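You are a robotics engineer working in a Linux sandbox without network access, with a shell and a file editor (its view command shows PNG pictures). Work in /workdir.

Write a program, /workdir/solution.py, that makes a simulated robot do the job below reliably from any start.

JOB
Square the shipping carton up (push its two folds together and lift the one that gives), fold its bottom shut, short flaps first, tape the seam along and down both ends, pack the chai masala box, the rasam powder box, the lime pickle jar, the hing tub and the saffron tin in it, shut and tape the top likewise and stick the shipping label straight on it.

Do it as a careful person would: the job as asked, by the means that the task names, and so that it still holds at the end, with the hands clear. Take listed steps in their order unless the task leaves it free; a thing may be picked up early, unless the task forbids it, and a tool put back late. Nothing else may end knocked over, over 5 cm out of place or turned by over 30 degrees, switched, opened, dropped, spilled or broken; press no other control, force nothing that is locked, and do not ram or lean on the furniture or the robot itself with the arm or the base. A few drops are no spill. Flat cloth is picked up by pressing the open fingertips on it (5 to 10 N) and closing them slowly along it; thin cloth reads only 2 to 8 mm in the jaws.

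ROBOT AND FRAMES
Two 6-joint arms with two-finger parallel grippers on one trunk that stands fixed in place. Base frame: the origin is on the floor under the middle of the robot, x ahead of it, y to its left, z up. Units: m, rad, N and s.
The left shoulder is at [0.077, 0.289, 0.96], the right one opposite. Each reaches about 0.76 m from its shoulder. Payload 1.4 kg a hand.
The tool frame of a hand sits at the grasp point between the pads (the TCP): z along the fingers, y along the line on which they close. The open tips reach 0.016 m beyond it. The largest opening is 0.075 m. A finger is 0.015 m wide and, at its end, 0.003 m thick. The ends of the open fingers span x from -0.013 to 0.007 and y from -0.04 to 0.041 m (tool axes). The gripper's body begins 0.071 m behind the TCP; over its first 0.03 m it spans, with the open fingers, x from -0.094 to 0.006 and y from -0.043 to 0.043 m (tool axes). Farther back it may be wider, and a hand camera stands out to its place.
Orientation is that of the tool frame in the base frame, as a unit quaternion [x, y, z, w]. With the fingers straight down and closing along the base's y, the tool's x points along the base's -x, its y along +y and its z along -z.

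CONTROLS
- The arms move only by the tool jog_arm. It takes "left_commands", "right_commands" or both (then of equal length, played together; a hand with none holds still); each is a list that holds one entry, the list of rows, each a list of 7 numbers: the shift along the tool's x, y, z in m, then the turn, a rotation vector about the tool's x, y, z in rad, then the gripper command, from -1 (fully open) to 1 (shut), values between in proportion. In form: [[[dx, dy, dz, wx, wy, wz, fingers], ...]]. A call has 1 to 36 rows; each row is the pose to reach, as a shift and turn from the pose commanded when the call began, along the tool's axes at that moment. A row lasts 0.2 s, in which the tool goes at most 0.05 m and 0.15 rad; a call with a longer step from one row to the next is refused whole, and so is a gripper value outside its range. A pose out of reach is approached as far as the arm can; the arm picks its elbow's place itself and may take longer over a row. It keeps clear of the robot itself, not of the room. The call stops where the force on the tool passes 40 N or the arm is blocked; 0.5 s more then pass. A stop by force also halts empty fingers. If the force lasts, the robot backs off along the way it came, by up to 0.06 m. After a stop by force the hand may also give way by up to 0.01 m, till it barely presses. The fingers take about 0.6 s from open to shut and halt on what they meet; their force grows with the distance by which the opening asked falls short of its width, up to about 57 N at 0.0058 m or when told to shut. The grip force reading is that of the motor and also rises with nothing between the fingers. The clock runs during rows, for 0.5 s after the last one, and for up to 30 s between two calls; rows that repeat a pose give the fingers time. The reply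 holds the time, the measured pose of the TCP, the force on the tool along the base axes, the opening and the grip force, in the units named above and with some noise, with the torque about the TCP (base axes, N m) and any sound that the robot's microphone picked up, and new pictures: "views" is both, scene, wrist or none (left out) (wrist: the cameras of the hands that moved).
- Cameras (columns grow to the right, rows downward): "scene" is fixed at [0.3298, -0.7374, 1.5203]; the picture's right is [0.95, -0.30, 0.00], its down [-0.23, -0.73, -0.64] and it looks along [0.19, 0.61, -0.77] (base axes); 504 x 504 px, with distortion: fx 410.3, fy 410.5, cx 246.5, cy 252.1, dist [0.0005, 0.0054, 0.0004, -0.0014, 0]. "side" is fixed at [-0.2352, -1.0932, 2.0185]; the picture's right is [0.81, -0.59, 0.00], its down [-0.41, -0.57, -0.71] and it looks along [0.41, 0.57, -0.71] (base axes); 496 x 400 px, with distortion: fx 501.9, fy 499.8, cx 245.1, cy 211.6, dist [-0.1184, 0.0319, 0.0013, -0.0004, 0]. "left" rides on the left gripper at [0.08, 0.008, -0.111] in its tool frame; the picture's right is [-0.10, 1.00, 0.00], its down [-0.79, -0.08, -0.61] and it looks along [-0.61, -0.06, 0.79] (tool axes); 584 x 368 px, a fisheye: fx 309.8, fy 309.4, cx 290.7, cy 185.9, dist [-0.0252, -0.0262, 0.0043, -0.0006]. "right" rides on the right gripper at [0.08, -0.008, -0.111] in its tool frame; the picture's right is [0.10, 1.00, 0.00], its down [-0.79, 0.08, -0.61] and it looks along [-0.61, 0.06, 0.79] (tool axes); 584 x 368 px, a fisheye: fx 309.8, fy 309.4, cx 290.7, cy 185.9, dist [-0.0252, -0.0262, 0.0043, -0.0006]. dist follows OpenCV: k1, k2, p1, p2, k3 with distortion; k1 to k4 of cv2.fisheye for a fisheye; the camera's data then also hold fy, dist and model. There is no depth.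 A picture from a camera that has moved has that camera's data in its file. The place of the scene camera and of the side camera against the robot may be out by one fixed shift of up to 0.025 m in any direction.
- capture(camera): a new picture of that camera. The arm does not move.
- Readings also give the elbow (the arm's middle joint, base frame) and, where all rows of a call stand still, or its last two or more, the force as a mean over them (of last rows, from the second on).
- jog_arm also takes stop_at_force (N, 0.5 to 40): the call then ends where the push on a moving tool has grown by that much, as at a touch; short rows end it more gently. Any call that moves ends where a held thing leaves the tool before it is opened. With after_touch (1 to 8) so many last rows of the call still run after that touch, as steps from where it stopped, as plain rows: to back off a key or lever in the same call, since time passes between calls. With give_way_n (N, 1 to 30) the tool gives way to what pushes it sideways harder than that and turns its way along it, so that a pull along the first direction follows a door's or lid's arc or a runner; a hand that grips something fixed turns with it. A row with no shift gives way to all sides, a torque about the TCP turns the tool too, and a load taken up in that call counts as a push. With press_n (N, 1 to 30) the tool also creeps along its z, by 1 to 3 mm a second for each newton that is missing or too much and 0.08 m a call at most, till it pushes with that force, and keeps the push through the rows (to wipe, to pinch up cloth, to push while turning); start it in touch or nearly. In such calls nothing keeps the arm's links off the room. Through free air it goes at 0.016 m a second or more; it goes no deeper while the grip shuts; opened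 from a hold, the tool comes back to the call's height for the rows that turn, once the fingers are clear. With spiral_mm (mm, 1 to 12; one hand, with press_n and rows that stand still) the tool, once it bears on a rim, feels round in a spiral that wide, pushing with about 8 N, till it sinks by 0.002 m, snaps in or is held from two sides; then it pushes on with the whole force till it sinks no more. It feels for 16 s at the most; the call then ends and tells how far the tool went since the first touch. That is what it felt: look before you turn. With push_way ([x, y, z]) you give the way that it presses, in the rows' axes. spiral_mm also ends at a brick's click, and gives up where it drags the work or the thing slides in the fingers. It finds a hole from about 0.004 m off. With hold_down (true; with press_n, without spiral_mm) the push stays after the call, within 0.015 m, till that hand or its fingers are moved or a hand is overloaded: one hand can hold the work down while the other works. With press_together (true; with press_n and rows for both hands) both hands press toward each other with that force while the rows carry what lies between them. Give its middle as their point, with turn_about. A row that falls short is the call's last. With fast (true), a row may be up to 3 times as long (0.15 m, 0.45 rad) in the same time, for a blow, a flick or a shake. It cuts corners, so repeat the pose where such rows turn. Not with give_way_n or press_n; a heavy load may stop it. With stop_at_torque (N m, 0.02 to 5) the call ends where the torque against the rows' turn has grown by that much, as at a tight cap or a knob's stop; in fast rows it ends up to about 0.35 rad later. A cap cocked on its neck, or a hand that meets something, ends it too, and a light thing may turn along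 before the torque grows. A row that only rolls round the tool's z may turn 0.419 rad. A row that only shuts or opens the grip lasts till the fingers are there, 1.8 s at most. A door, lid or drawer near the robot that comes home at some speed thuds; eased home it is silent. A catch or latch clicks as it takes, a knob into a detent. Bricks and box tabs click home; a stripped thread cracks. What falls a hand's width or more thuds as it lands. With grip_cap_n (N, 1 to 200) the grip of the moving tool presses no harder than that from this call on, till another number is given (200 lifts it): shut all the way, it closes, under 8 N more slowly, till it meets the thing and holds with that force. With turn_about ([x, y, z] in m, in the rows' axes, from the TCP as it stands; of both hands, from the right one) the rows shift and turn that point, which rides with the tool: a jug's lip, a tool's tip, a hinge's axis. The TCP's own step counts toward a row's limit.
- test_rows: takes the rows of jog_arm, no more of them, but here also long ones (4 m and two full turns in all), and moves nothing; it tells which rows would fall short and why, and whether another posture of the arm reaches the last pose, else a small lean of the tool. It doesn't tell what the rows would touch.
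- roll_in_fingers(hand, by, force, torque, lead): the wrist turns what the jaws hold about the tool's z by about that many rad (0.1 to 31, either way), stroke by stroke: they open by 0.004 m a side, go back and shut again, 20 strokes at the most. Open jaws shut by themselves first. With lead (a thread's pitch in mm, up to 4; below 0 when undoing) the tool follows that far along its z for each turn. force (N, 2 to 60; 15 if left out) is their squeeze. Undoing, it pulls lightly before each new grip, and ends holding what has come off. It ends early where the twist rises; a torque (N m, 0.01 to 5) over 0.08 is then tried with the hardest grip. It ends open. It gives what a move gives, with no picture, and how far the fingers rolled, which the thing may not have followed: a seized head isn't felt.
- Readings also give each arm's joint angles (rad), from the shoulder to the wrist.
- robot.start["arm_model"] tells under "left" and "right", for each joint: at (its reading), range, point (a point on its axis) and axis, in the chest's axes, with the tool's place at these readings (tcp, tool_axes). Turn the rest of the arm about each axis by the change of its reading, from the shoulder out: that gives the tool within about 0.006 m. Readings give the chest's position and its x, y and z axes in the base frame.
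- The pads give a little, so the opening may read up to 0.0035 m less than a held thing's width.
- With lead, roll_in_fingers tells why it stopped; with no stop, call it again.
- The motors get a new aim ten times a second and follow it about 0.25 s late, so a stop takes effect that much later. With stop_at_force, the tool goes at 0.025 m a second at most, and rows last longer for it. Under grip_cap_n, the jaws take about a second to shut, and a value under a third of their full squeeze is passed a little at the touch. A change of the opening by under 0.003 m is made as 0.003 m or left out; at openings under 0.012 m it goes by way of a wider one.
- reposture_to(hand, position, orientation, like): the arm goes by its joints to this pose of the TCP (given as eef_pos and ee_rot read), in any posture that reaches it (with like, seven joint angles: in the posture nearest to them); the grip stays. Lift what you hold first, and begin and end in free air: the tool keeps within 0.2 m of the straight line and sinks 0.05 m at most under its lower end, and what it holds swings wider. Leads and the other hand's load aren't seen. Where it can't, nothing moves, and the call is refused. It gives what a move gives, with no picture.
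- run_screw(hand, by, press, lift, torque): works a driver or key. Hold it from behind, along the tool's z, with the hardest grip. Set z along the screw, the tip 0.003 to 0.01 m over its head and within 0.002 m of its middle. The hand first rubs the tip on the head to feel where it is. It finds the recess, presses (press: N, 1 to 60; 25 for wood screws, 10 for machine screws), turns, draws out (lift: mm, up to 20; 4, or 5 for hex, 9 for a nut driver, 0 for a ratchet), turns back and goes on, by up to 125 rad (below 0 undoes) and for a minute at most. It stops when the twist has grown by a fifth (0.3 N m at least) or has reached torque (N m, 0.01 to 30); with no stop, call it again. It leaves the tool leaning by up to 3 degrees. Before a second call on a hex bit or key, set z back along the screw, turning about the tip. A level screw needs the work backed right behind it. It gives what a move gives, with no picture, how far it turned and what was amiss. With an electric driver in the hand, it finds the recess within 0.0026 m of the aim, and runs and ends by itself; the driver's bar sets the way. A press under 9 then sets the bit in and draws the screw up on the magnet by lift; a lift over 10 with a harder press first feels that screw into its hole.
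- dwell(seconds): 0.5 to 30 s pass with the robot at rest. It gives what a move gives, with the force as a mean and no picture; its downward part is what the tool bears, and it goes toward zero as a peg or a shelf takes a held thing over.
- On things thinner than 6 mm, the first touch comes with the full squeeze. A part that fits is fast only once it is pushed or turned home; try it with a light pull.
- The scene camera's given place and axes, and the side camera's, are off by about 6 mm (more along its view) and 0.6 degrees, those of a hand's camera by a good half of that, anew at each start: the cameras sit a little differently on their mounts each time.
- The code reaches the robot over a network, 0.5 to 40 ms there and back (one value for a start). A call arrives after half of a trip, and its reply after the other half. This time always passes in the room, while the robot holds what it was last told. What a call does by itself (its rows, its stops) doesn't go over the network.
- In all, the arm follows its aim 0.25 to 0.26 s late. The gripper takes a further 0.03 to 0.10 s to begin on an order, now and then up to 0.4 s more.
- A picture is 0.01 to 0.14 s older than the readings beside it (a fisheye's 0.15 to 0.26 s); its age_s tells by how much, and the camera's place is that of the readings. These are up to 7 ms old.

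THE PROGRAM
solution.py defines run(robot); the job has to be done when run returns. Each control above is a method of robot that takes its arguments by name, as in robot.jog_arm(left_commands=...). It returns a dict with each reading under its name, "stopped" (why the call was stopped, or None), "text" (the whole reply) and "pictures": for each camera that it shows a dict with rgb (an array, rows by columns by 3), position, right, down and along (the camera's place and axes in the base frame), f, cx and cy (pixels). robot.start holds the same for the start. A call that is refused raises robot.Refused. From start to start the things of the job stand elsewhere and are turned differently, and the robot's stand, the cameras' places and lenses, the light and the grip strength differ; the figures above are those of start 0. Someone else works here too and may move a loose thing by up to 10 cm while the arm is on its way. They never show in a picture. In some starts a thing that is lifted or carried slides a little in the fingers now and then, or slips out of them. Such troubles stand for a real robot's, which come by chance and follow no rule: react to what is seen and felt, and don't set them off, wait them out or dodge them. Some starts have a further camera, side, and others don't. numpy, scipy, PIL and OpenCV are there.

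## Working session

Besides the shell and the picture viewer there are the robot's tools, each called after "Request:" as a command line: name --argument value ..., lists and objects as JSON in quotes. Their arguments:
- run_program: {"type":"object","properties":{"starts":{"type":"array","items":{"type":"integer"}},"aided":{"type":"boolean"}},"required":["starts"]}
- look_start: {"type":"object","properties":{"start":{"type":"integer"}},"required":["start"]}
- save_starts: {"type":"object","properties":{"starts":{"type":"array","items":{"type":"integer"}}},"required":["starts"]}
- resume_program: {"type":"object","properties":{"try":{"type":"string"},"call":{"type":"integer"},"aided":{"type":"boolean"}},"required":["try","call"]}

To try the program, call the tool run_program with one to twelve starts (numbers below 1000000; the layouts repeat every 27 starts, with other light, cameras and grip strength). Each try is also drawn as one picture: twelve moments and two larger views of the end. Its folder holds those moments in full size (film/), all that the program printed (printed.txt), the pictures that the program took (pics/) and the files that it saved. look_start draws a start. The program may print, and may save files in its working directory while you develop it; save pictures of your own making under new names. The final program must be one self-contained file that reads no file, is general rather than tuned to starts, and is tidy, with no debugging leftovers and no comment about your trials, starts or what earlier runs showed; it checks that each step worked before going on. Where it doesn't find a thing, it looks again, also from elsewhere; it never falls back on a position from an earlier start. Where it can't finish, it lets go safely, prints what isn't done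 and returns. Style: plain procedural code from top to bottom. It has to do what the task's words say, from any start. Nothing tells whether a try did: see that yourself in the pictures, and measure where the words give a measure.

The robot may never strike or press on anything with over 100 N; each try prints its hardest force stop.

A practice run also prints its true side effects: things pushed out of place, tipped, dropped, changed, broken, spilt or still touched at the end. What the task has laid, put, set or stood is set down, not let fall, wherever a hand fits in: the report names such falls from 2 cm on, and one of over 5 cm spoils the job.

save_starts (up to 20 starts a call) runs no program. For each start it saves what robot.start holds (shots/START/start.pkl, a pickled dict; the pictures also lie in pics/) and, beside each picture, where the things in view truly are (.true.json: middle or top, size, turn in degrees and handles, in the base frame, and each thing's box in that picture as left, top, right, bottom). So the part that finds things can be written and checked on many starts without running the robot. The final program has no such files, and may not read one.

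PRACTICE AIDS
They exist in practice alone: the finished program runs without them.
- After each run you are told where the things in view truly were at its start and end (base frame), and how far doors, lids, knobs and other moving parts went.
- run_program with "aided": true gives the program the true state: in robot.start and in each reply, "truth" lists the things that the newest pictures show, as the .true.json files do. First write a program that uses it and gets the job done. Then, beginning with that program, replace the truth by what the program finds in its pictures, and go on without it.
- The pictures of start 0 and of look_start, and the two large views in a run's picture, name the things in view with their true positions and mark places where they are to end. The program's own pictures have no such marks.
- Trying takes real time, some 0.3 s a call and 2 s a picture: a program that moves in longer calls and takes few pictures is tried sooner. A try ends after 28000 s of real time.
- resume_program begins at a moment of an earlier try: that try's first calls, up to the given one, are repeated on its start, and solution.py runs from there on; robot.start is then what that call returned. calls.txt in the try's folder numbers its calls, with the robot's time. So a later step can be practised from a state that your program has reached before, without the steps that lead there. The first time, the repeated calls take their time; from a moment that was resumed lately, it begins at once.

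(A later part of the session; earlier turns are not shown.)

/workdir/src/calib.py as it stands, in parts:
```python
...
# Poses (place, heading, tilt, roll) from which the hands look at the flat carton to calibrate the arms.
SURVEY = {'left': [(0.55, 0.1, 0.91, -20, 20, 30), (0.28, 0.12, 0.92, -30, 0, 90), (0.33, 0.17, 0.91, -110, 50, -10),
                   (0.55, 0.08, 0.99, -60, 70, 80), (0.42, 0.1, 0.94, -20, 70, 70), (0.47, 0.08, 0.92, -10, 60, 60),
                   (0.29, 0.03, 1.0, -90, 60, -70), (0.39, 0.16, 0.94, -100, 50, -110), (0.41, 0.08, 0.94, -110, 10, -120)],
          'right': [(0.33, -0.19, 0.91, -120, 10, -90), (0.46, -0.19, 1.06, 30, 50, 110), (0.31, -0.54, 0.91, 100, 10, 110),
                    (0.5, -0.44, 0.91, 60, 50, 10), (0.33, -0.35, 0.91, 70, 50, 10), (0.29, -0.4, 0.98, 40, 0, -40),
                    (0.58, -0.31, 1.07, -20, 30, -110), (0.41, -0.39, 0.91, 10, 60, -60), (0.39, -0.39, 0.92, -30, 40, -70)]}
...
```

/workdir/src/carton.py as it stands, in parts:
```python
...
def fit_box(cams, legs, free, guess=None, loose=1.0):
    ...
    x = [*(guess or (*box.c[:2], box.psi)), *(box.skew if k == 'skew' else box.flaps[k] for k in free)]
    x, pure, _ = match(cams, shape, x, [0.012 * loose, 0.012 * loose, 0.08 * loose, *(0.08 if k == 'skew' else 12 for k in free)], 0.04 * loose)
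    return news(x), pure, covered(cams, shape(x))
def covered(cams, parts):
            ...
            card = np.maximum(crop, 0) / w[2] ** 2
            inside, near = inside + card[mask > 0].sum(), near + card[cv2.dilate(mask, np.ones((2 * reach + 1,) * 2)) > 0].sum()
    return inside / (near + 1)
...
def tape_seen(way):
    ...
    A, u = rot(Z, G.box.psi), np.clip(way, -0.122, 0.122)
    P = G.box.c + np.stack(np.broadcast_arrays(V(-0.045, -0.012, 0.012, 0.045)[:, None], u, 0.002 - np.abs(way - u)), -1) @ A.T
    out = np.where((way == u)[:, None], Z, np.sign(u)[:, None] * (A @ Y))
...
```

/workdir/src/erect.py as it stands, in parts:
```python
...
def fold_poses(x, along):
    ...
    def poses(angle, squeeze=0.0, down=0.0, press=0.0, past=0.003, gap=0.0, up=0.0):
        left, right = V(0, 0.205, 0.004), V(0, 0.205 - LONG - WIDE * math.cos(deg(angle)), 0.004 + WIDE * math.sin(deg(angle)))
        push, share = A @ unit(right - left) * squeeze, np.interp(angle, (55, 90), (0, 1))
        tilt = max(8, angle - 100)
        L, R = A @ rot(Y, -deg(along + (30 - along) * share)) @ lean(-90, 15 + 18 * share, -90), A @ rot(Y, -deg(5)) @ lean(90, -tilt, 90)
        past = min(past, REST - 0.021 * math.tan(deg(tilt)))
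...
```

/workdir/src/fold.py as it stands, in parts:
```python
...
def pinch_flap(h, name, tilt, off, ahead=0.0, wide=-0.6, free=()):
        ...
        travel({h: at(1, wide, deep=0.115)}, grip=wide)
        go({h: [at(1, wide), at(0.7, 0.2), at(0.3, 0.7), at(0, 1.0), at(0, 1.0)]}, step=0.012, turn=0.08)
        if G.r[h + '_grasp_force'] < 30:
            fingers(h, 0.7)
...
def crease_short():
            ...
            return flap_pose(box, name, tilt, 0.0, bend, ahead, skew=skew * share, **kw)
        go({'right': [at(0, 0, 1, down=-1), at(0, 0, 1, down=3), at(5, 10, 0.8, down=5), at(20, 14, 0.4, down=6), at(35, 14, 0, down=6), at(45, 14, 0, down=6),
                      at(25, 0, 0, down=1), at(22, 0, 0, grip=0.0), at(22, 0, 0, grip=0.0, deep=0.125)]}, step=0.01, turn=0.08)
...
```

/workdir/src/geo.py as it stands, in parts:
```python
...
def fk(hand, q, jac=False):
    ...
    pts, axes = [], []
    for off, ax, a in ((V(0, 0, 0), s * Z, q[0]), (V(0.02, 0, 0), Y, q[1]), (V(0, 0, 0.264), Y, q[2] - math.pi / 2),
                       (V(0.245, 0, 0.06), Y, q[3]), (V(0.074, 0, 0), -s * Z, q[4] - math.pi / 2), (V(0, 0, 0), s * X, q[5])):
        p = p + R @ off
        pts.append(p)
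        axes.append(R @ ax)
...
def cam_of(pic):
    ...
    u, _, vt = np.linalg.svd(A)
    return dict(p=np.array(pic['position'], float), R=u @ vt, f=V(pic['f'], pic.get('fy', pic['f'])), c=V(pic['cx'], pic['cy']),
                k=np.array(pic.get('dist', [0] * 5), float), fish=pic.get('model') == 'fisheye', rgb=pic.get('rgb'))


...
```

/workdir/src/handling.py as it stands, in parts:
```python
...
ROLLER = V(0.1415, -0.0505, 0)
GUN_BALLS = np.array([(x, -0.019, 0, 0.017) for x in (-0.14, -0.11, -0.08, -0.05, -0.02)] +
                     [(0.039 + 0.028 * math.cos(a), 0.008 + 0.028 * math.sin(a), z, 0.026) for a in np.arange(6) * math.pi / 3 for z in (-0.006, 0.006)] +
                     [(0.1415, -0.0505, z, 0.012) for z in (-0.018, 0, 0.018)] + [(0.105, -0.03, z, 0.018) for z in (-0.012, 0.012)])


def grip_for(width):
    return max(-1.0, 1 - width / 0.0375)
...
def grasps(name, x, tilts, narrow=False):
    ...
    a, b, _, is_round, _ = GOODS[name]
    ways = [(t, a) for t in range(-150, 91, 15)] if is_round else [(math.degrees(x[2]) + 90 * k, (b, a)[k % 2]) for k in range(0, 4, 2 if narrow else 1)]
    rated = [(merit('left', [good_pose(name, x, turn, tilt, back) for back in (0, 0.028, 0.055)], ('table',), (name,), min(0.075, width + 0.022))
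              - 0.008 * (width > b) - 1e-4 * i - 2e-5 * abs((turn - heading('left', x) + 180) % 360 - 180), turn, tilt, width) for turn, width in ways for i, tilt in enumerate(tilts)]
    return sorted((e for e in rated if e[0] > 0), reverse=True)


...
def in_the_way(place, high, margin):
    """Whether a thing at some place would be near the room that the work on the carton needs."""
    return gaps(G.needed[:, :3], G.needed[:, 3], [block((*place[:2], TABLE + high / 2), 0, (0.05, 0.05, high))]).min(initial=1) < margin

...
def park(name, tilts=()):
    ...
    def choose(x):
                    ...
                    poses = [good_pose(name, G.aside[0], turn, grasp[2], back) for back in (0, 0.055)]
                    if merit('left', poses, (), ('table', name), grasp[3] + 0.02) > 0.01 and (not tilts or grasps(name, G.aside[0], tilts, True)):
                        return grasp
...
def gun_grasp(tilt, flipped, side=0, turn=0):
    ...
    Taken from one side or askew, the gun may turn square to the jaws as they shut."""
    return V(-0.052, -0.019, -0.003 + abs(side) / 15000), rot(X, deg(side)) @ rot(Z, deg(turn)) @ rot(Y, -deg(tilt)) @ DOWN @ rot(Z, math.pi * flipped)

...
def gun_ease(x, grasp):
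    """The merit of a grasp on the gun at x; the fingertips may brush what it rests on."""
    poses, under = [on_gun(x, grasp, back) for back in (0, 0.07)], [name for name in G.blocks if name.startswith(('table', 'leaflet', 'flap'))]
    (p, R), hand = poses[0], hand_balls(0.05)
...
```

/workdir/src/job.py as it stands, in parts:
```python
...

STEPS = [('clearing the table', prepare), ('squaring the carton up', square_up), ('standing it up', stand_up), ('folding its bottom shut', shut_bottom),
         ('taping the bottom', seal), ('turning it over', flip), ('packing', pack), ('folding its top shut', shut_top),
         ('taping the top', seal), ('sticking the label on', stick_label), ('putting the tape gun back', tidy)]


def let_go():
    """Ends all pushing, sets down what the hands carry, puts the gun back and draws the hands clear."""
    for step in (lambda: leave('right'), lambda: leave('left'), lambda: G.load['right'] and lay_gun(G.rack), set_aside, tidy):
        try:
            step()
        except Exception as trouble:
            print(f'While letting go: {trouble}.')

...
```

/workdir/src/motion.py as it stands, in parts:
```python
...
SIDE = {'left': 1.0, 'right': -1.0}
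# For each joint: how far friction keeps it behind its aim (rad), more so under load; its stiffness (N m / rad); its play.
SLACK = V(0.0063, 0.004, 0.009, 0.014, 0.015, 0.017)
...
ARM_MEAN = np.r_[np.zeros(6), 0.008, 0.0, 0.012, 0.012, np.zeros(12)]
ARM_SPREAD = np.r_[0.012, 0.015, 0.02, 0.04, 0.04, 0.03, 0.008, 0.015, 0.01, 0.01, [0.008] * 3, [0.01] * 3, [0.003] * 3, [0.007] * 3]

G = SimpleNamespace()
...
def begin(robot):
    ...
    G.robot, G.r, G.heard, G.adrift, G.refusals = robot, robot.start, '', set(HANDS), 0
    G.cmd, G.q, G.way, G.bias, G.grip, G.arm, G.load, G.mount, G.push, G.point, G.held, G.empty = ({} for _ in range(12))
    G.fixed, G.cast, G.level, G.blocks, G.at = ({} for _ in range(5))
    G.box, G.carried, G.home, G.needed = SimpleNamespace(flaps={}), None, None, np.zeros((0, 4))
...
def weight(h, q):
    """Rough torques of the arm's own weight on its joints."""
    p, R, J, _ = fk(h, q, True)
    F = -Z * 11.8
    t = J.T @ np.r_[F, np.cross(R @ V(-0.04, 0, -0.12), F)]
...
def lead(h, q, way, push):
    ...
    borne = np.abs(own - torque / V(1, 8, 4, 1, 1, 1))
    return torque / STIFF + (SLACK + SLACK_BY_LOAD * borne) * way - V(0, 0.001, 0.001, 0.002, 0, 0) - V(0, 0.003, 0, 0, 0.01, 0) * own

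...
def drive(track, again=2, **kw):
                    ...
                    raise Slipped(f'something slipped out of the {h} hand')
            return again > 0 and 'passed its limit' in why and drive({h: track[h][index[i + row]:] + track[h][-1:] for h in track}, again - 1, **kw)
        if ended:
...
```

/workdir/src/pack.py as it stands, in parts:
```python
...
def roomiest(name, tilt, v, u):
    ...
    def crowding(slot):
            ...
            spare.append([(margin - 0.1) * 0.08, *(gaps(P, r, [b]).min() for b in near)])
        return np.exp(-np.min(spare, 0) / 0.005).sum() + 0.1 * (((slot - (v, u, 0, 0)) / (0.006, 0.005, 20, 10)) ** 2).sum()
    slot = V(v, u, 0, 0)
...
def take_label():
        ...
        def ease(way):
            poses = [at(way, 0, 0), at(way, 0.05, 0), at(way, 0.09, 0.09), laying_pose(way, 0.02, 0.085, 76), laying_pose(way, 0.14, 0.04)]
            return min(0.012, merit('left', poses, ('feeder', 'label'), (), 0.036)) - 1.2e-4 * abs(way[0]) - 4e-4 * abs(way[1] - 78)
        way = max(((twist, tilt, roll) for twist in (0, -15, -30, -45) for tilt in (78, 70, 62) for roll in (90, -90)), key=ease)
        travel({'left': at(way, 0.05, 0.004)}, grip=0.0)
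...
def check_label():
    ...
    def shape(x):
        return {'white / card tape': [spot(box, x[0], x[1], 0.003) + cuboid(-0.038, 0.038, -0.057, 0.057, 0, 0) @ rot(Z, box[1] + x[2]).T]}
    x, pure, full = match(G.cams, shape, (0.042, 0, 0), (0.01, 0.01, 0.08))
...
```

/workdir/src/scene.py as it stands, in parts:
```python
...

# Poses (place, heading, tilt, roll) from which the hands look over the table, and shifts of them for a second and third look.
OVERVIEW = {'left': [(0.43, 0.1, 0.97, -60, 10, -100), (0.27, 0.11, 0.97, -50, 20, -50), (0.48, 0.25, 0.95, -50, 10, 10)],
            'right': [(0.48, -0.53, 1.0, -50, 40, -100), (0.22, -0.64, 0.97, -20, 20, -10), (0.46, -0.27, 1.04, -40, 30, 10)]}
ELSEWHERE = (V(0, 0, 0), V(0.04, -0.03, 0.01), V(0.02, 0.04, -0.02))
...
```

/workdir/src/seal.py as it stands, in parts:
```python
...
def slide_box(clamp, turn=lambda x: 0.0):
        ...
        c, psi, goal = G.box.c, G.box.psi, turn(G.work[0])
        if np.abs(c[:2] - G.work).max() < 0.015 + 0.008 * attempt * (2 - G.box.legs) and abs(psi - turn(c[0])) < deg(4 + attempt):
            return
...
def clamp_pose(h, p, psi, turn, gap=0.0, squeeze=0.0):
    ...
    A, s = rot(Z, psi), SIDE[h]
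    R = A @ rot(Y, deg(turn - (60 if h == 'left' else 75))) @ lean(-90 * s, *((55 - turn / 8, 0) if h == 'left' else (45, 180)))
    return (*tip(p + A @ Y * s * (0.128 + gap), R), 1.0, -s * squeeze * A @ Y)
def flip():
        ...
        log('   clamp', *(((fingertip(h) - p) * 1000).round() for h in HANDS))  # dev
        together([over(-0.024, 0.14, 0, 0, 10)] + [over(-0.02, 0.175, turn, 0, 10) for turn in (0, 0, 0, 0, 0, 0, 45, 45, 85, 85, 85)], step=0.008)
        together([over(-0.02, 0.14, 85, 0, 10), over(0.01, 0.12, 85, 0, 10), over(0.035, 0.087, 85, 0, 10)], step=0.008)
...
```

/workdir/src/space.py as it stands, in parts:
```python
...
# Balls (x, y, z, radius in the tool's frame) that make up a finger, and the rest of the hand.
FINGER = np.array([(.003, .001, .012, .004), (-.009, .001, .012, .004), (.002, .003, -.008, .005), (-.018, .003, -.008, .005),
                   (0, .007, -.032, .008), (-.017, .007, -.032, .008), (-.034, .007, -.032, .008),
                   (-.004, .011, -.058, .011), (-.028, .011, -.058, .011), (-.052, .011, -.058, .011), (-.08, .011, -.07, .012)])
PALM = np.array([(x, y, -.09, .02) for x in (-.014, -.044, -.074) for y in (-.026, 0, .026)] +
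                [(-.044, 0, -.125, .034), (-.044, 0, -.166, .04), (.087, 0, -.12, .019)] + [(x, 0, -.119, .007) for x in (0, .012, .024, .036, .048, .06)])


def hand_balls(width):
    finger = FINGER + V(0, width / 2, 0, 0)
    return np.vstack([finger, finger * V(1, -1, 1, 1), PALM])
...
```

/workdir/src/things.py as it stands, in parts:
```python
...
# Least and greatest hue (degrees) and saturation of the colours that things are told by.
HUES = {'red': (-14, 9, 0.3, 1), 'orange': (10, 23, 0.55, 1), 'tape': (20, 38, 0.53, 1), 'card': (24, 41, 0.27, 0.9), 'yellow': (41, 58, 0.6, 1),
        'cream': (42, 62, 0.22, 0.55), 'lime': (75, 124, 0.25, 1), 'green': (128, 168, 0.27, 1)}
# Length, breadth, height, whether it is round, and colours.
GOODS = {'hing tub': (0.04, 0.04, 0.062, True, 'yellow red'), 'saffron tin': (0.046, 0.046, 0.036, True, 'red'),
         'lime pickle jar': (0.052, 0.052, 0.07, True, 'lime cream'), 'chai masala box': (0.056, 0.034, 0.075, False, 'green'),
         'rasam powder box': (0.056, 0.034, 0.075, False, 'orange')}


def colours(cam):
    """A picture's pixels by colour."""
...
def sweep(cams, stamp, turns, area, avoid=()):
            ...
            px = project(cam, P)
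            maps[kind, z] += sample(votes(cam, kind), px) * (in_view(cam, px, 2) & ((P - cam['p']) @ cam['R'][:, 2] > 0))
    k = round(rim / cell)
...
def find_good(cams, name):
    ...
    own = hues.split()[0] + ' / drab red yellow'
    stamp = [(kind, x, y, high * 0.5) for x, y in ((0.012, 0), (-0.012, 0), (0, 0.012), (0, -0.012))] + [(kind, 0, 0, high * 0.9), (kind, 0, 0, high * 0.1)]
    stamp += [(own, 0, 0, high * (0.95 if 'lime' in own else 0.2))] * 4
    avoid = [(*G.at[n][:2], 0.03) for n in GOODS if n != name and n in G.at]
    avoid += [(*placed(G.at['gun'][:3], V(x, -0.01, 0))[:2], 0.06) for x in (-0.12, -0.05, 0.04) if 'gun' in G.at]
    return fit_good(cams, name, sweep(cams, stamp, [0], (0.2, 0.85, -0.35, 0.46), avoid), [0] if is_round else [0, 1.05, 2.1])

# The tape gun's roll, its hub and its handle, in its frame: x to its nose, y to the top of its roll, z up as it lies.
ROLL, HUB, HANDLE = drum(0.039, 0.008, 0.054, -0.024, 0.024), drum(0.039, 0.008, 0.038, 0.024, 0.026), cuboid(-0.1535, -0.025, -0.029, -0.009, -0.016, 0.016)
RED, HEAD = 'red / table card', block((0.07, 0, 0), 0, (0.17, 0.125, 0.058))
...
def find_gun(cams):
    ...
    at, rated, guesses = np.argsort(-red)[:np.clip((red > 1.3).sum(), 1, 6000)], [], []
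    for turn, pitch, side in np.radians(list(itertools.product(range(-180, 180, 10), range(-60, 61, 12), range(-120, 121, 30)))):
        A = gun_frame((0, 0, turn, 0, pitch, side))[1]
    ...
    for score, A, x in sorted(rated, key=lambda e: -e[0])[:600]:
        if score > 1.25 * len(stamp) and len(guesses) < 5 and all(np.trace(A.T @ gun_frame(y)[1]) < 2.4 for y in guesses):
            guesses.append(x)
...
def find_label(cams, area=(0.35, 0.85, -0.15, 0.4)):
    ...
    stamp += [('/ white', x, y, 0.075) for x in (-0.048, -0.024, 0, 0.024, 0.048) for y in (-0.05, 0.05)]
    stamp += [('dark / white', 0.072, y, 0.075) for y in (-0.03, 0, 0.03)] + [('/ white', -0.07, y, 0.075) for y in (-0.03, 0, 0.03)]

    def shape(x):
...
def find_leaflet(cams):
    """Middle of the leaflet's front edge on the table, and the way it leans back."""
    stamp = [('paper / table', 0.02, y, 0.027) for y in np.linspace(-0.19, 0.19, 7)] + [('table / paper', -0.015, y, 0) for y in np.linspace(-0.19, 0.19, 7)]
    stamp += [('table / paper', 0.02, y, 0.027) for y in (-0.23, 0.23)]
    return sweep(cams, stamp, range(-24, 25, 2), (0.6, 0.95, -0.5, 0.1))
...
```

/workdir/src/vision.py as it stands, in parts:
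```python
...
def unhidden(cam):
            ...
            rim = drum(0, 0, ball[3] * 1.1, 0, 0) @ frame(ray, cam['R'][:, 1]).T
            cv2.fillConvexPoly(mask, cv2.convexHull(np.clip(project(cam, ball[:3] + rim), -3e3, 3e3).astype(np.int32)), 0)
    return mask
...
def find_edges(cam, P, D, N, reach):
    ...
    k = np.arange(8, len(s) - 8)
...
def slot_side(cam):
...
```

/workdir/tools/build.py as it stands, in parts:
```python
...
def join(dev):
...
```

```bash
cd /workdir && cat > /tmp/t2.py <<'E'
import sys,re; sys.path.insert(0,'/workdir/tools')
from sub import *
def span(f,start,end,new):
    p='/workdir/src/'+f; s=open(p).read(); i=s.index(start); j=s.index(end,i)+len(end); open(p,'w').write(s[:i]+new+s[j:])
f='geo.py'
span(f,"    for off, ax, a in ((V(0, 0, 0)","s * X, q[5])):\n","""    for off, ax, a in ((V(0, 0, 0), s * Z, q[0]), (V(0.02, 0, 0), Y, q[1]),
                       (V(0, 0, 0.264), Y, q[2] - math.pi / 2), (V(0.245, 0, 0.06), Y, q[3]),
                       (V(0.074, 0, 0), -s * Z, q[4] - math.pi / 2), (V(0, 0, 0), s * X, q[5])):
""")
span(f,"    return dict(p=np.array(pic","rgb=pic.get('rgb'))\n","""    return dict(p=np.array(pic['position'], float), R=u @ vt, rgb=pic.get('rgb'),
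                f=V(pic['f'], pic.get('fy', pic['f'])), c=V(pic['cx'], pic['cy']),
                k=np.array(pic.get('dist', [0] * 5), float), fish=pic.get('model') == 'fisheye')
""")
f='motion.py'
sub(f,"# For each joint: how far friction keeps it behind its aim (rad), more so under load; its stiffness (N m / rad); its play.","# For each joint: how far friction keeps it behind its aim, more so under load; its stiffness; its play.")
sub(f,"0.01, 0.01, [0.008] * 3, [0.01] * 3","0.01, 0.01,\n                   [0.008] * 3, [0.01] * 3")
sub(f,"    G.cmd, G.q, G.way, G.bias, G.grip, G.arm, G.load, G.mount, G.push, G.point, G.held, G.empty = ({} for _ in range(12))\n",
 "    G.cmd, G.q, G.way, G.bias, G.grip, G.push = ({} for _ in range(6))\n    G.arm, G.mount, G.load, G.held, G.point, G.empty = ({} for _ in range(6))\n")
sub(f,"    return torque / STIFF + (SLACK + SLACK_BY_LOAD * borne) * way - V(0, 0.001, 0.001, 0.002, 0, 0) - V(0, 0.003, 0, 0, 0.01, 0) * own",
 "    droop = V(0, 0.001, 0.001, 0.002, 0, 0) + V(0, 0.003, 0, 0, 0.01, 0) * own\n    return torque / STIFF + (SLACK + SLACK_BY_LOAD * borne) * way - droop")
sub(f,"            return again > 0 and 'passed its limit' in why and drive({h: track[h][index[i + row]:] + track[h][-1:] for h in track}, again - 1, **kw)",
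 "            rest = {h: track[h][index[i + row]:] + track[h][-1:] for h in track}\n            return again > 0 and 'passed its limit' in why and drive(rest, again - 1, **kw)")
f='space.py'
span(f,"FINGER = np","(0, .012, .024, .036, .048, .06)])\n","""FINGER = np.array([(.003, .001, .012, .004), (-.009, .001, .012, .004),
                   (.002, .003, -.008, .005), (-.018, .003, -.008, .005),
                   (0, .007, -.032, .008), (-.017, .007, -.032, .008), (-.034, .007, -.032, .008),
                   (-.004, .011, -.058, .011), (-.028, .011, -.058, .011), (-.052, .011, -.058, .011),
                   (-.08, .011, -.07, .012)])
PALM = np.array([(x, y, -.09, .02) for x in (-.014, -.044, -.074) for y in (-.026, 0, .026)]
                + [(-.044, 0, -.125, .034), (-.044, 0, -.166, .04), (.087, 0, -.12, .019)]
                + [(x, 0, -.119, .007) for x in (0, .012, .024, .036, .048, .06)])
""")
f='vision.py'
sub(f,"            cv2.fillConvexPoly(mask, cv2.convexHull(np.clip(project(cam, ball[:3] + rim), -3e3, 3e3).astype(np.int32)), 0)","            px = np.clip(project(cam, ball[:3] + rim), -3e3, 3e3).astype(np.int32)\n            cv2.fillConvexPoly(mask, cv2.convexHull(px), 0)")
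sub(f,"        g, ok = sample(cam['im'][..., 1], px), is_card(","        g = sample(cam['im'][..., 1], px)\n        ok = is_card(")
sub(f,"        s['p'], s['R'] = eye(s['name'], *place_of(s['name'], s['q'] + unseen(s['name'], s['q'], s['way'], G.arm[s['name']])))","        h = s['name']\n        s['p'], s['R'] = eye(h, *place_of(h, s['q'] + unseen(h, s['q'], s['way'], G.arm[h])))")
f='calib.py'
s=open('/workdir/src/calib.py').read(); ns={}; exec(s[s.index('SURVEY ='):s.index('ASIDE =')],ns); S=ns['SURVEY']
def rows(v,n,ind): return (',\n'+' '*ind).join(', '.join(map(str,v[i:i+n])) for i in range(0,len(v),n))
span(f,"SURVEY = {","-70)]}\n","SURVEY = {\n    'left': ["+rows(S['left'],3,13)+"],\n    'right': ["+rows(S['right'],3,14)+"]}\n")
f='things.py'
span(f,"HUES = {","0.27, 1)}\n","""HUES = {'red': (-14, 9, 0.3, 1), 'orange': (10, 23, 0.55, 1), 'tape': (20, 38, 0.53, 1), 'card': (24, 41, 0.27, 0.9),
        'yellow': (41, 58, 0.6, 1), 'cream': (42, 62, 0.22, 0.55), 'lime': (75, 124, 0.25, 1),
        'green': (128, 168, 0.27, 1)}
""")
span(f,"GOODS = {","'orange')}\n","""GOODS = {'hing tub': (0.04, 0.04, 0.062, True, 'yellow red'),
         'saffron tin': (0.046, 0.046, 0.036, True, 'red'),
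         'lime pickle jar': (0.052, 0.052, 0.07, True, 'lime cream'),
         'chai masala box': (0.056, 0.034, 0.075, False, 'green'),
         'rasam powder box': (0.056, 0.034, 0.075, False, 'orange')}
""")
sub(f,"            maps[kind, z] += sample(votes(cam, kind), px) * (in_view(cam, px, 2) & ((P - cam['p']) @ cam['R'][:, 2] > 0))","            shown = in_view(cam, px, 2) & ((P - cam['p']) @ cam['R'][:, 2] > 0)\n            maps[kind, z] += sample(votes(cam, kind), px) * shown")
sub(f,"(0, -0.012))] + [(kind, 0, 0, high * 0.9)","(0, -0.012))]\n    stamp += [(kind, 0, 0, high * 0.9)")
sub(f,"    return fit_good(cams, name, sweep(cams, stamp, [0], (0.2, 0.85, -0.35, 0.46), avoid), [0] if is_round else [0, 1.05, 2.1])","    x = sweep(cams, stamp, [0], (0.2, 0.85, -0.35, 0.46), avoid)\n    return fit_good(cams, name, x, [0] if is_round else [0, 1.05, 2.1])")
span(f,"ROLL, HUB, HANDLE =","0.016)\n","ROLL, HUB = drum(0.039, 0.008, 0.054, -0.024, 0.024), drum(0.039, 0.008, 0.038, 0.024, 0.026)\nHANDLE = cuboid(-0.1535, -0.025, -0.029, -0.009, -0.016, 0.016)\n")
sub(f,"    for turn, pitch, side in np.radians(list(itertools.product(range(-180, 180, 10), range(-60, 61, 12), range(-120, 121, 30)))):","    attitudes = itertools.product(range(-180, 180, 10), range(-60, 61, 12), range(-120, 121, 30))\n    for turn, pitch, side in np.radians(list(attitudes)):")
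sub(f,"        if score > 1.25 * len(stamp) and len(guesses) < 5 and all(np.trace(A.T @ gun_frame(y)[1]) < 2.4 for y in guesses):","        new = all(np.trace(A.T @ gun_frame(y)[1]) < 2.4 for y in guesses)\n        if new and score > 1.25 * len(stamp) and len(guesses) < 5:")
sub(f,"(-0.03, 0, 0.03)] + [('/ white'","(-0.03, 0, 0.03)]\n    stamp += [('/ white'")
sub(f,"0.19, 7)] + [('table / paper', -0.015","0.19, 7)]\n    stamp += [('table / paper', -0.015")
f='carton.py'
sub(f,"            inside, near = inside + card[mask > 0].sum(), near + card[","            inside += card[mask > 0].sum()\n            near += card[")
sub(f,"    P = G.box.c + np.stack(np.broadcast_arrays(V(-0.045, -0.012, 0.012, 0.045)[:, None], u, 0.002 - np.abs(way - u)), -1) @ A.T","    across = V(-0.045, -0.012, 0.012, 0.045)[:, None]\n    P = G.box.c + np.stack(np.broadcast_arrays(across, u, 0.002 - np.abs(way - u)), -1) @ A.T")
sub(f,"    x, pure, _ = match(cams, shape, x, [0.012 * loose, 0.012 * loose, 0.08 * loose, *(0.08 if k == 'skew' else 12 for k in free)], 0.04 * loose)","    steps = [0.012 * loose, 0.012 * loose, 0.08 * loose, *(0.08 if k == 'skew' else 12 for k in free)]\n    x, pure, _ = match(cams, shape, x, steps, 0.04 * loose)")
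f='scene.py'
sub(f,"# Poses (place, heading, tilt, roll) from which the hands look over the table, and shifts of them for a second and third look.","# Poses (place, heading, tilt, roll) from which the hands look over the table, and shifts of them for further looks.")
sub(f,"OVERVIEW = {'left': [","OVERVIEW = {\n    'left': ["); sub(f,"            'right': [(0.48, -0.53","    'right': [(0.48, -0.53")
f='handling.py'
span(f,"GUN_BALLS = np","(-0.012, 0.012)])\n","""GUN_BALLS = np.array([(x, -0.019, 0, 0.017) for x in (-0.14, -0.11, -0.08, -0.05, -0.02)]
                     + [(0.039 + 0.028 * math.cos(a), 0.008 + 0.028 * math.sin(a), z, 0.026)
                        for a in np.arange(6) * math.pi / 3 for z in (-0.006, 0.006)]
                     + [(0.1415, -0.0505, z, 0.012) for z in (-0.018, 0, 0.018)]
                     + [(0.105, -0.03, z, 0.018) for z in (-0.012, 0.012)])
""")
span(f,"    ways = [(t, a) for t in range(-150","reverse=True)\n","""    ways = [(math.degrees(x[2]) + 90 * k, (b, a)[k % 2]) for k in range(0, 4, 2 if narrow else 1)]
    rated = []
    for turn, width in [(turn, a) for turn in range(-150, 91, 15)] if is_round else ways:
        askew = abs((turn - heading('left', x) + 180) % 360 - 180)
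        for i, tilt in enumerate(tilts):
            poses = [good_pose(name, x, turn, tilt, back) for back in (0, 0.028, 0.055)]
            ease = merit('left', poses, ('table',), (name,), min(0.075, width + 0.022))
            rated.append((ease - 0.008 * (width > b) - 1e-4 * i - 2e-5 * askew, turn, tilt, width))
    return sorted((e for e in rated if e[0] > 0), reverse=True)
""")
sub(f,"    return gaps(G.needed[:, :3], G.needed[:, 3], [block((*place[:2], TABLE + high / 2), 0, (0.05, 0.05, high))]).min(initial=1) < margin","    thing = block((*place[:2], TABLE + high / 2), 0, (0.05, 0.05, high))\n    return gaps(G.needed[:, :3], G.needed[:, 3], [thing]).min(initial=1) < margin")
sub(f,"                    if merit('left', poses, (), ('table', name), grasp[3] + 0.02) > 0.01 and (not","                    ease = merit('left', poses, (), ('table', name), grasp[3] + 0.02)\n                    if ease > 0.01 and (not")
sub(f,"    return V(-0.052, -0.019, -0.003 + abs(side) / 15000), rot(X, deg(side)) @ rot(Z, deg(turn)) @ rot(Y, -deg(tilt)) @ DOWN @ rot(Z, math.pi * flipped)","    R = rot(X, deg(side)) @ rot(Z, deg(turn)) @ rot(Y, -deg(tilt)) @ DOWN @ rot(Z, math.pi * flipped)\n    return V(-0.052, -0.019, -0.003 + abs(side) / 15000), R")
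sub(f,"    poses, under = [on_gun(x, grasp, back) for back in (0, 0.07)], [name","    poses = [on_gun(x, grasp, back) for back in (0, 0.07)]\n    under = [name")
f='erect.py'
sub(f,"        left, right = V(0, 0.205, 0.004), V(","        left = V(0, 0.205, 0.004)\n        right = V(")
sub(f,"        L, R = A @ rot(Y, -deg(along + (30 - along) * share)) @ lean(-90, 15 + 18 * share, -90), A @","        L = A @ rot(Y, -deg(along + (30 - along) * share)) @ lean(-90, 15 + 18 * share, -90)\n        R = A @")
f='fold.py'
span(f,"        go({'right': [at(0, 0, 1, down=-1)","turn=0.08)\n","""        there = [at(0, 0, 1, down=-1), at(0, 0, 1, down=3), at(5, 10, 0.8, down=5), at(20, 14, 0.4, down=6),
                 at(35, 14, 0, down=6), at(45, 14, 0, down=6)]
        back = [at(25, 0, 0, down=1), at(22, 0, 0, grip=0.0), at(22, 0, 0, grip=0.0, deep=0.125)]
        go({'right': there + back}, step=0.01, turn=0.08)
""")
f='seal.py'
sub(f,"        if np.abs(c[:2] - G.work).max() < 0.015 + 0.008 * attempt * (2 - G.box.legs) and abs(","        near = np.abs(c[:2] - G.work).max() < 0.015 + 0.008 * attempt * (2 - G.box.legs)\n        if near and abs(")
sub(f,"    R = A @ rot(Y, deg(turn - (60 if h == 'left' else 75))) @ lean(-90 * s, *((55 - turn / 8, 0) if h == 'left' else (45, 180)))","    start, tilt, roll = (60, 55 - turn / 8, 0) if h == 'left' else (75, 45, 180)\n    R = A @ rot(Y, deg(turn - start)) @ lean(-90 * s, tilt, roll)")
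sub(f,"        together([over(-0.024, 0.14, 0, 0, 10)] + [over(-0.02, 0.175, turn, 0, 10) for turn in (0, 0, 0, 0, 0, 0, 45, 45, 85, 85, 85)], step=0.008)","        aloft = [over(-0.02, 0.175, turn, 0, 10) for turn in (0, 0, 0, 0, 0, 0, 45, 45, 85, 85, 85)]\n        together([over(-0.024, 0.14, 0, 0, 10)] + aloft, step=0.008)")
f='pack.py'
sub(f,"        return np.exp(-np.min(spare, 0) / 0.005).sum() + 0.1 * (((slot - (v, u, 0, 0)) / (0.006, 0.005, 20, 10)) ** 2).sum()","        off = (slot - (v, u, 0, 0)) / (0.006, 0.005, 20, 10)\n        return np.exp(-np.min(spare, 0) / 0.005).sum() + 0.1 * off @ off")
sub(f,"            return min(0.012, merit('left', poses, ('feeder', 'label'), (), 0.036)) - 1.2e-4","            clear = min(0.012, merit('left', poses, ('feeder', 'label'), (), 0.036))\n            return clear - 1.2e-4")
sub(f,"        way = max(((twist, tilt, roll) for twist in (0, -15, -30, -45) for tilt in (78, 70, 62) for roll in (90, -90)), key=ease)","        way = max(itertools.product((0, -15, -30, -45), (78, 70, 62), (90, -90)), key=ease)")
sub(f,"        return {'white / card tape': [spot(box, x[0], x[1], 0.003) + cuboid(-0.038, 0.038, -0.057, 0.057, 0, 0) @ rot(Z, box[1] + x[2]).T]}","        label = cuboid(-0.038, 0.038, -0.057, 0.057, 0, 0) @ rot(Z, box[1] + x[2]).T\n        return {'white / card tape': [spot(box, x[0], x[1], 0.003) + label]}")
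f='job.py'
span(f,"STEPS = [","tidy)]\n","""STEPS = [('clearing the table', prepare),
         ('squaring the carton up', square_up),
         ('standing it up', stand_up),
         ('folding its bottom shut', shut_bottom),
         ('taping the bottom', seal),
         ('turning it over', flip),
         ('packing', pack),
         ('folding its top shut', shut_top),
         ('taping the top', seal),
         ('sticking the label on', stick_label),
         ('putting the tape gun back', tidy)]
""")
E
python3 /tmp/t2.py && python3 tools/build.py final && python3 -m py_compile solution.py; awk 'length($0)>120{print NR": "$0}' solution.py; cat tools/dry.py | head -70
```

```text
"""Kinematic dry run over layouts: dry.py [layouts]; reports the least joint margin and room per stage."""
import sys,os,json,glob,inspect; sys.path.insert(0,'/workdir/tools')
import built as B
from built import *
def truth(s):
    T={}
    for f in glob.glob(f'/workdir/shots/{s}/pics/*.true.json'):
        for t in json.load(open(f))['things']: T[t['name']]=t
    return T
class Quiet:
    def __getattr__(s,n): return lambda *a,**k: None
def dry(s,verbose=False,last=99):
    T=truth(s); st=pickle.load(open(f'/workdir/shots/{s}/start.pkl','rb')); G.__dict__.clear(); begin(SimpleNamespace(start=st)); G.r=dict(G.r); G.spy=Quiet(); G.watchers=[]; out=[]; worst={}; rows=[0]
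    G.say=lambda *a: (out.append(' '.join(map(str,a))) if verbose or 'route' in str(a[0]) and a[2]>.005 or 'clear' in a[0] or 'gun way' in a[0] else None)
    b,l=T['shipping carton back wall'],T['shipping carton left wall']; u=unit((V(*l['centre'])-V(*b['centre']))*V(1,1,0)); flat=V(*(V(*b['centre'])+u*.085)[:2],math.atan2(u[1],u[0])-math.pi/2)
    def fdrive(track,again=0,**kw):
        who=[f.function for f in inspect.stack(0) if f.filename.endswith('built.py') and f.function not in('go','together','travel','fingers','settle','ease','rips','press','<genexpr>')][0]
        for h,tr in track.items():
            for e in tr[::2]+tr[-1:]:
                q=e[0]; G.grip[h]=e[1]; p,R=place_of(h,q); m=min((q-LIM[:,0]).min(),(LIM[:,1]-q).min(),q[2]-.24017); P,r=balls(h,q)
                near={n:gaps(P[22*(n in('table','feeder','label')):],r[22*(n in('table','feeder','label')):],[bl]).min() for n,bl in G.blocks.items() if n[:5] not in('wall ','flap ','carto') and not(n=='table' and len(G.held[h])) and not (who in('pick','put','lower') and n==getattr(G,'cur',None)) and not(who in('take_gun','lay_gun') and n in('gun','handle'))}
                o=other(h); M=whole(o,track[o][min(len(track[o])-1,[id(x) for x in tr].index(id(e)))][0] if o in track else G.q[o]); near['mate']=(np.linalg.norm(P[:,None]-M[0],axis=2)-r[:,None]-M[1]).min()
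                n=min(near,key=near.get); w=worst.setdefault((stage[0],who,h[0]),[9,9,'',''])
                if m<w[0]: w[0]=m; w[3]=f'j{np.argmin(np.minimum(q-LIM[:,0]-V(0,0,.205,0,0,0),LIM[:,1]-q))+1}'+(f' {q.round(2)} {p.round(3)}' if 'Q' in os.environ else '')
                if near[n]<w[1]: w[1:3]=near[n],n
            G.q[h]=tr[-1][0]
        rows[0]+=len(tr)+2.5; G.heard+='rip'
        w=getattr(G,'want',.0215); G.r.update(left_width=w if who in('pick','put','lower') else .003,right_width=.0215 if who in('take_gun','grip_gun') else .003,left_grasp_force=58,right_grasp_force=58)
        return True
    B.drive=fdrive; B.pose=aim; B.settle=lambda *a,**k:None; B.dwell=lambda t:None; B.snap=lambda n:None
    def cal():
        G.empty={h:45 for h in HANDS}; G.q={h:solve(h,*LOOKOUT[h])[0] for h in HANDS}; return flat
    B.calibrate=cal
    edge=EDGE.get(s%27,(.3,.4,-.76,.72))
    B.find_edge=lambda c,ax,lo,hi,al: edge[0] if ax==0 else edge[1] if lo>0 else edge[2]
    B.find_leaflet=lambda c: V(edge[3],-.22,0)
    def thing(c,n,*a):
        G.cur=n
        if n in G.at: return G.at[n]
        t=T.get({'gun':'red tape gun','label':'shipping label'}.get(n,n)) or dict(centre=(flat[0],flat[1]-.32),yaw=10)
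        return V(*t['centre'][:2],deg(wrap(t['yaw']+90*(n=='label'))))
    B.fit_good=lambda c,n,x,t:x; B.fit_gun=lambda c,x,m:x[0]; B.recheck=lambda n:None; B.tape_seen=lambda w:np.ones(len(w),int); B.spot_thing=B.find_good=thing; B.find_label=lambda c,*a: G.at['label']; B.match=lambda c,sh,x,*a:(x,1,1)
    def sflat(g):
        look(*HANDS); G.blocks['carton']=block((*g[:2],TABLE+.007),g[2],(.272,.41,.014)); return V(*g)
    def sbox(*hands,free=(),close=()):
        look(*hands); G.box.sure=1
        for k in free:
            if k in('far','near') : G.box.flaps[k]=90
        return set_box()
    B.see_flat=sflat; B.see_box=sbox; B.see_lying=lambda g:(look(*HANDS) and g,1)
    ocrack,opick=ORIG; B.crack=lambda *a: ocrack(*a) or True
    def fpick(name,choose):
        def ch(x):
            g=choose(x); G.cur=name
            if g: G.want=g[3]-.001
            return g
        return opick(name,ch)
    B.pick=fpick; stage=[0]
    def fplaces():
        OP()
        if 'WORK' in os.environ: G.work=V(*eval(os.environ['WORK']))
    B.choose_places=fplaces
    def freach(h,p,R):
        q=OR(h,p,R)
        if G.eased>EE:
            who=[f.function for f in inspect.stack(0) if f.filename.endswith('built.py') and f.function not in('go','together','travel','fingers','settle','ease','rips','press','<genexpr>','<dictcomp>')][0]
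            k=f'{stage[0]}:{who}/{h[0]}'; eased[k]=max(eased.get(k,0),G.eased)
        return q
    B.sight_gun=lambda b:None; B.check_label=lambda:None; B.roller_at=lambda box:(aim('right')[0]+aim('right')[1]@G.point['right']-box[0])@rot(Z,box[1])
    B.reach=freach; eased={}
```

```bash
cd /workdir && (timeout 500 python3 tools/dry.py 3 > /tmp/d3.txt 2>&1 & timeout 500 python3 tools/dry.py 6 > /tmp/d6.txt 2>&1; wait); cut -c1-260 /tmp/d3.txt /tmp/d6.txt; python3 - <<'E'
import ast,builtins,symtable
src=open('/workdir/solution.py').read(); t=ast.parse(src)
top=symtable.symtable(src,'s','exec'); defined={s.get_name() for s in top.get_symbols() if s.is_assigned() or s.is_imported() or s.is_namespace()}
used=set()
def walk(tb):
    for s in tb.get_symbols():
        if s.is_referenced() and (s.is_global() or tb is top): used.add(s.get_name())
    for c in tb.get_children(): walk(c)
walk(top)
print('undefined',used-defined-set(dir(builtins))); print('unused',defined-used)
for f in ast.walk(t):
    if isinstance(f,ast.FunctionDef):
        st={n.id for n in ast.walk(f) if isinstance(n,ast.Name) and isinstance(n.ctx,ast.Store)}|{a.arg for a in f.args.args}; ld={n.id for n in ast.walk(f) if isinstance(n,ast.Name) and isinstance(n.ctx,ast.Load)}
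        if st-ld-{'_'}: print(f.name,st-ld-{'_'})
import re
print([a for a in set(re.findall(r'G\.(\w+)',src)) if len(re.findall(r'G\.%s\b'%a,src))<2])
E
```

```text
3 [ 0.445 -0.3  ] [ 0.428 -0.115] 734s | 0:grip_gun/r handle-13, 4:grip_gun/r handle-13, 8:grip_gun/r handle-13, 8:roll_top/r mast2, 10:grip_gun/r handle-13 | eased 3:fold_short/r=5
         clear 0.020552395076725266 0.031122547185221495
         gun way 0.025 [ 0.42  0.   -0.91] [0. 1. 0.]
         gun way 0.025 [ 0.42  0.   -0.91] [0. 1. 0.]
6 [ 0.47 -0.22] [ 0.447 -0.115] 736s | 0:grip_gun/r handle-13, 4:grip_gun/r handle-13, 8:grip_gun/r handle-13, 10:grip_gun/r handle-13 | eased 0:room_for/l=4 3:fold_short/r=5
         clear 0.019211722205494816 0.09328736217629986
         gun way 0.025 [ 0.26  0.   -0.97] [0. 1. 0.]
         gun way 0.025 [ 0.26  0.   -0.97] [0. 1. 0.]
undefined set()
unused {'run'}
weight {'p'}
lead {'p'}
find_edges {'outer'}
finger_tip {'n'}
[]
```

```bash
cd /workdir && python3 - <<'E'
import sys; sys.path.insert(0,'tools')
from sub import *
sub('motion.py',"    p, R, J, _ = fk(h, q, True)\n    F =","    _, R, J, _ = fk(h, q, True)\n    F =")
sub('motion.py',"    p, R, J, _ = fk(h, q, True)\n    wrench","    _, R, J, _ = fk(h, q, True)\n    wrench")
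sub('vision.py',"    inner, outer = Q[:, k - 6], Q[:, k + 8]","    inner = Q[:, k - 6]")
sub('vision.py',"    n, lab = cv2.conn","    _, lab = cv2.conn")
E
python3 tools/build.py final && python3 -m py_compile solution.py && cp solution.py bak/final_122.py && rm -rf bak/src_122 && cp -r src bak/src_122
```

```text
(no output)
```

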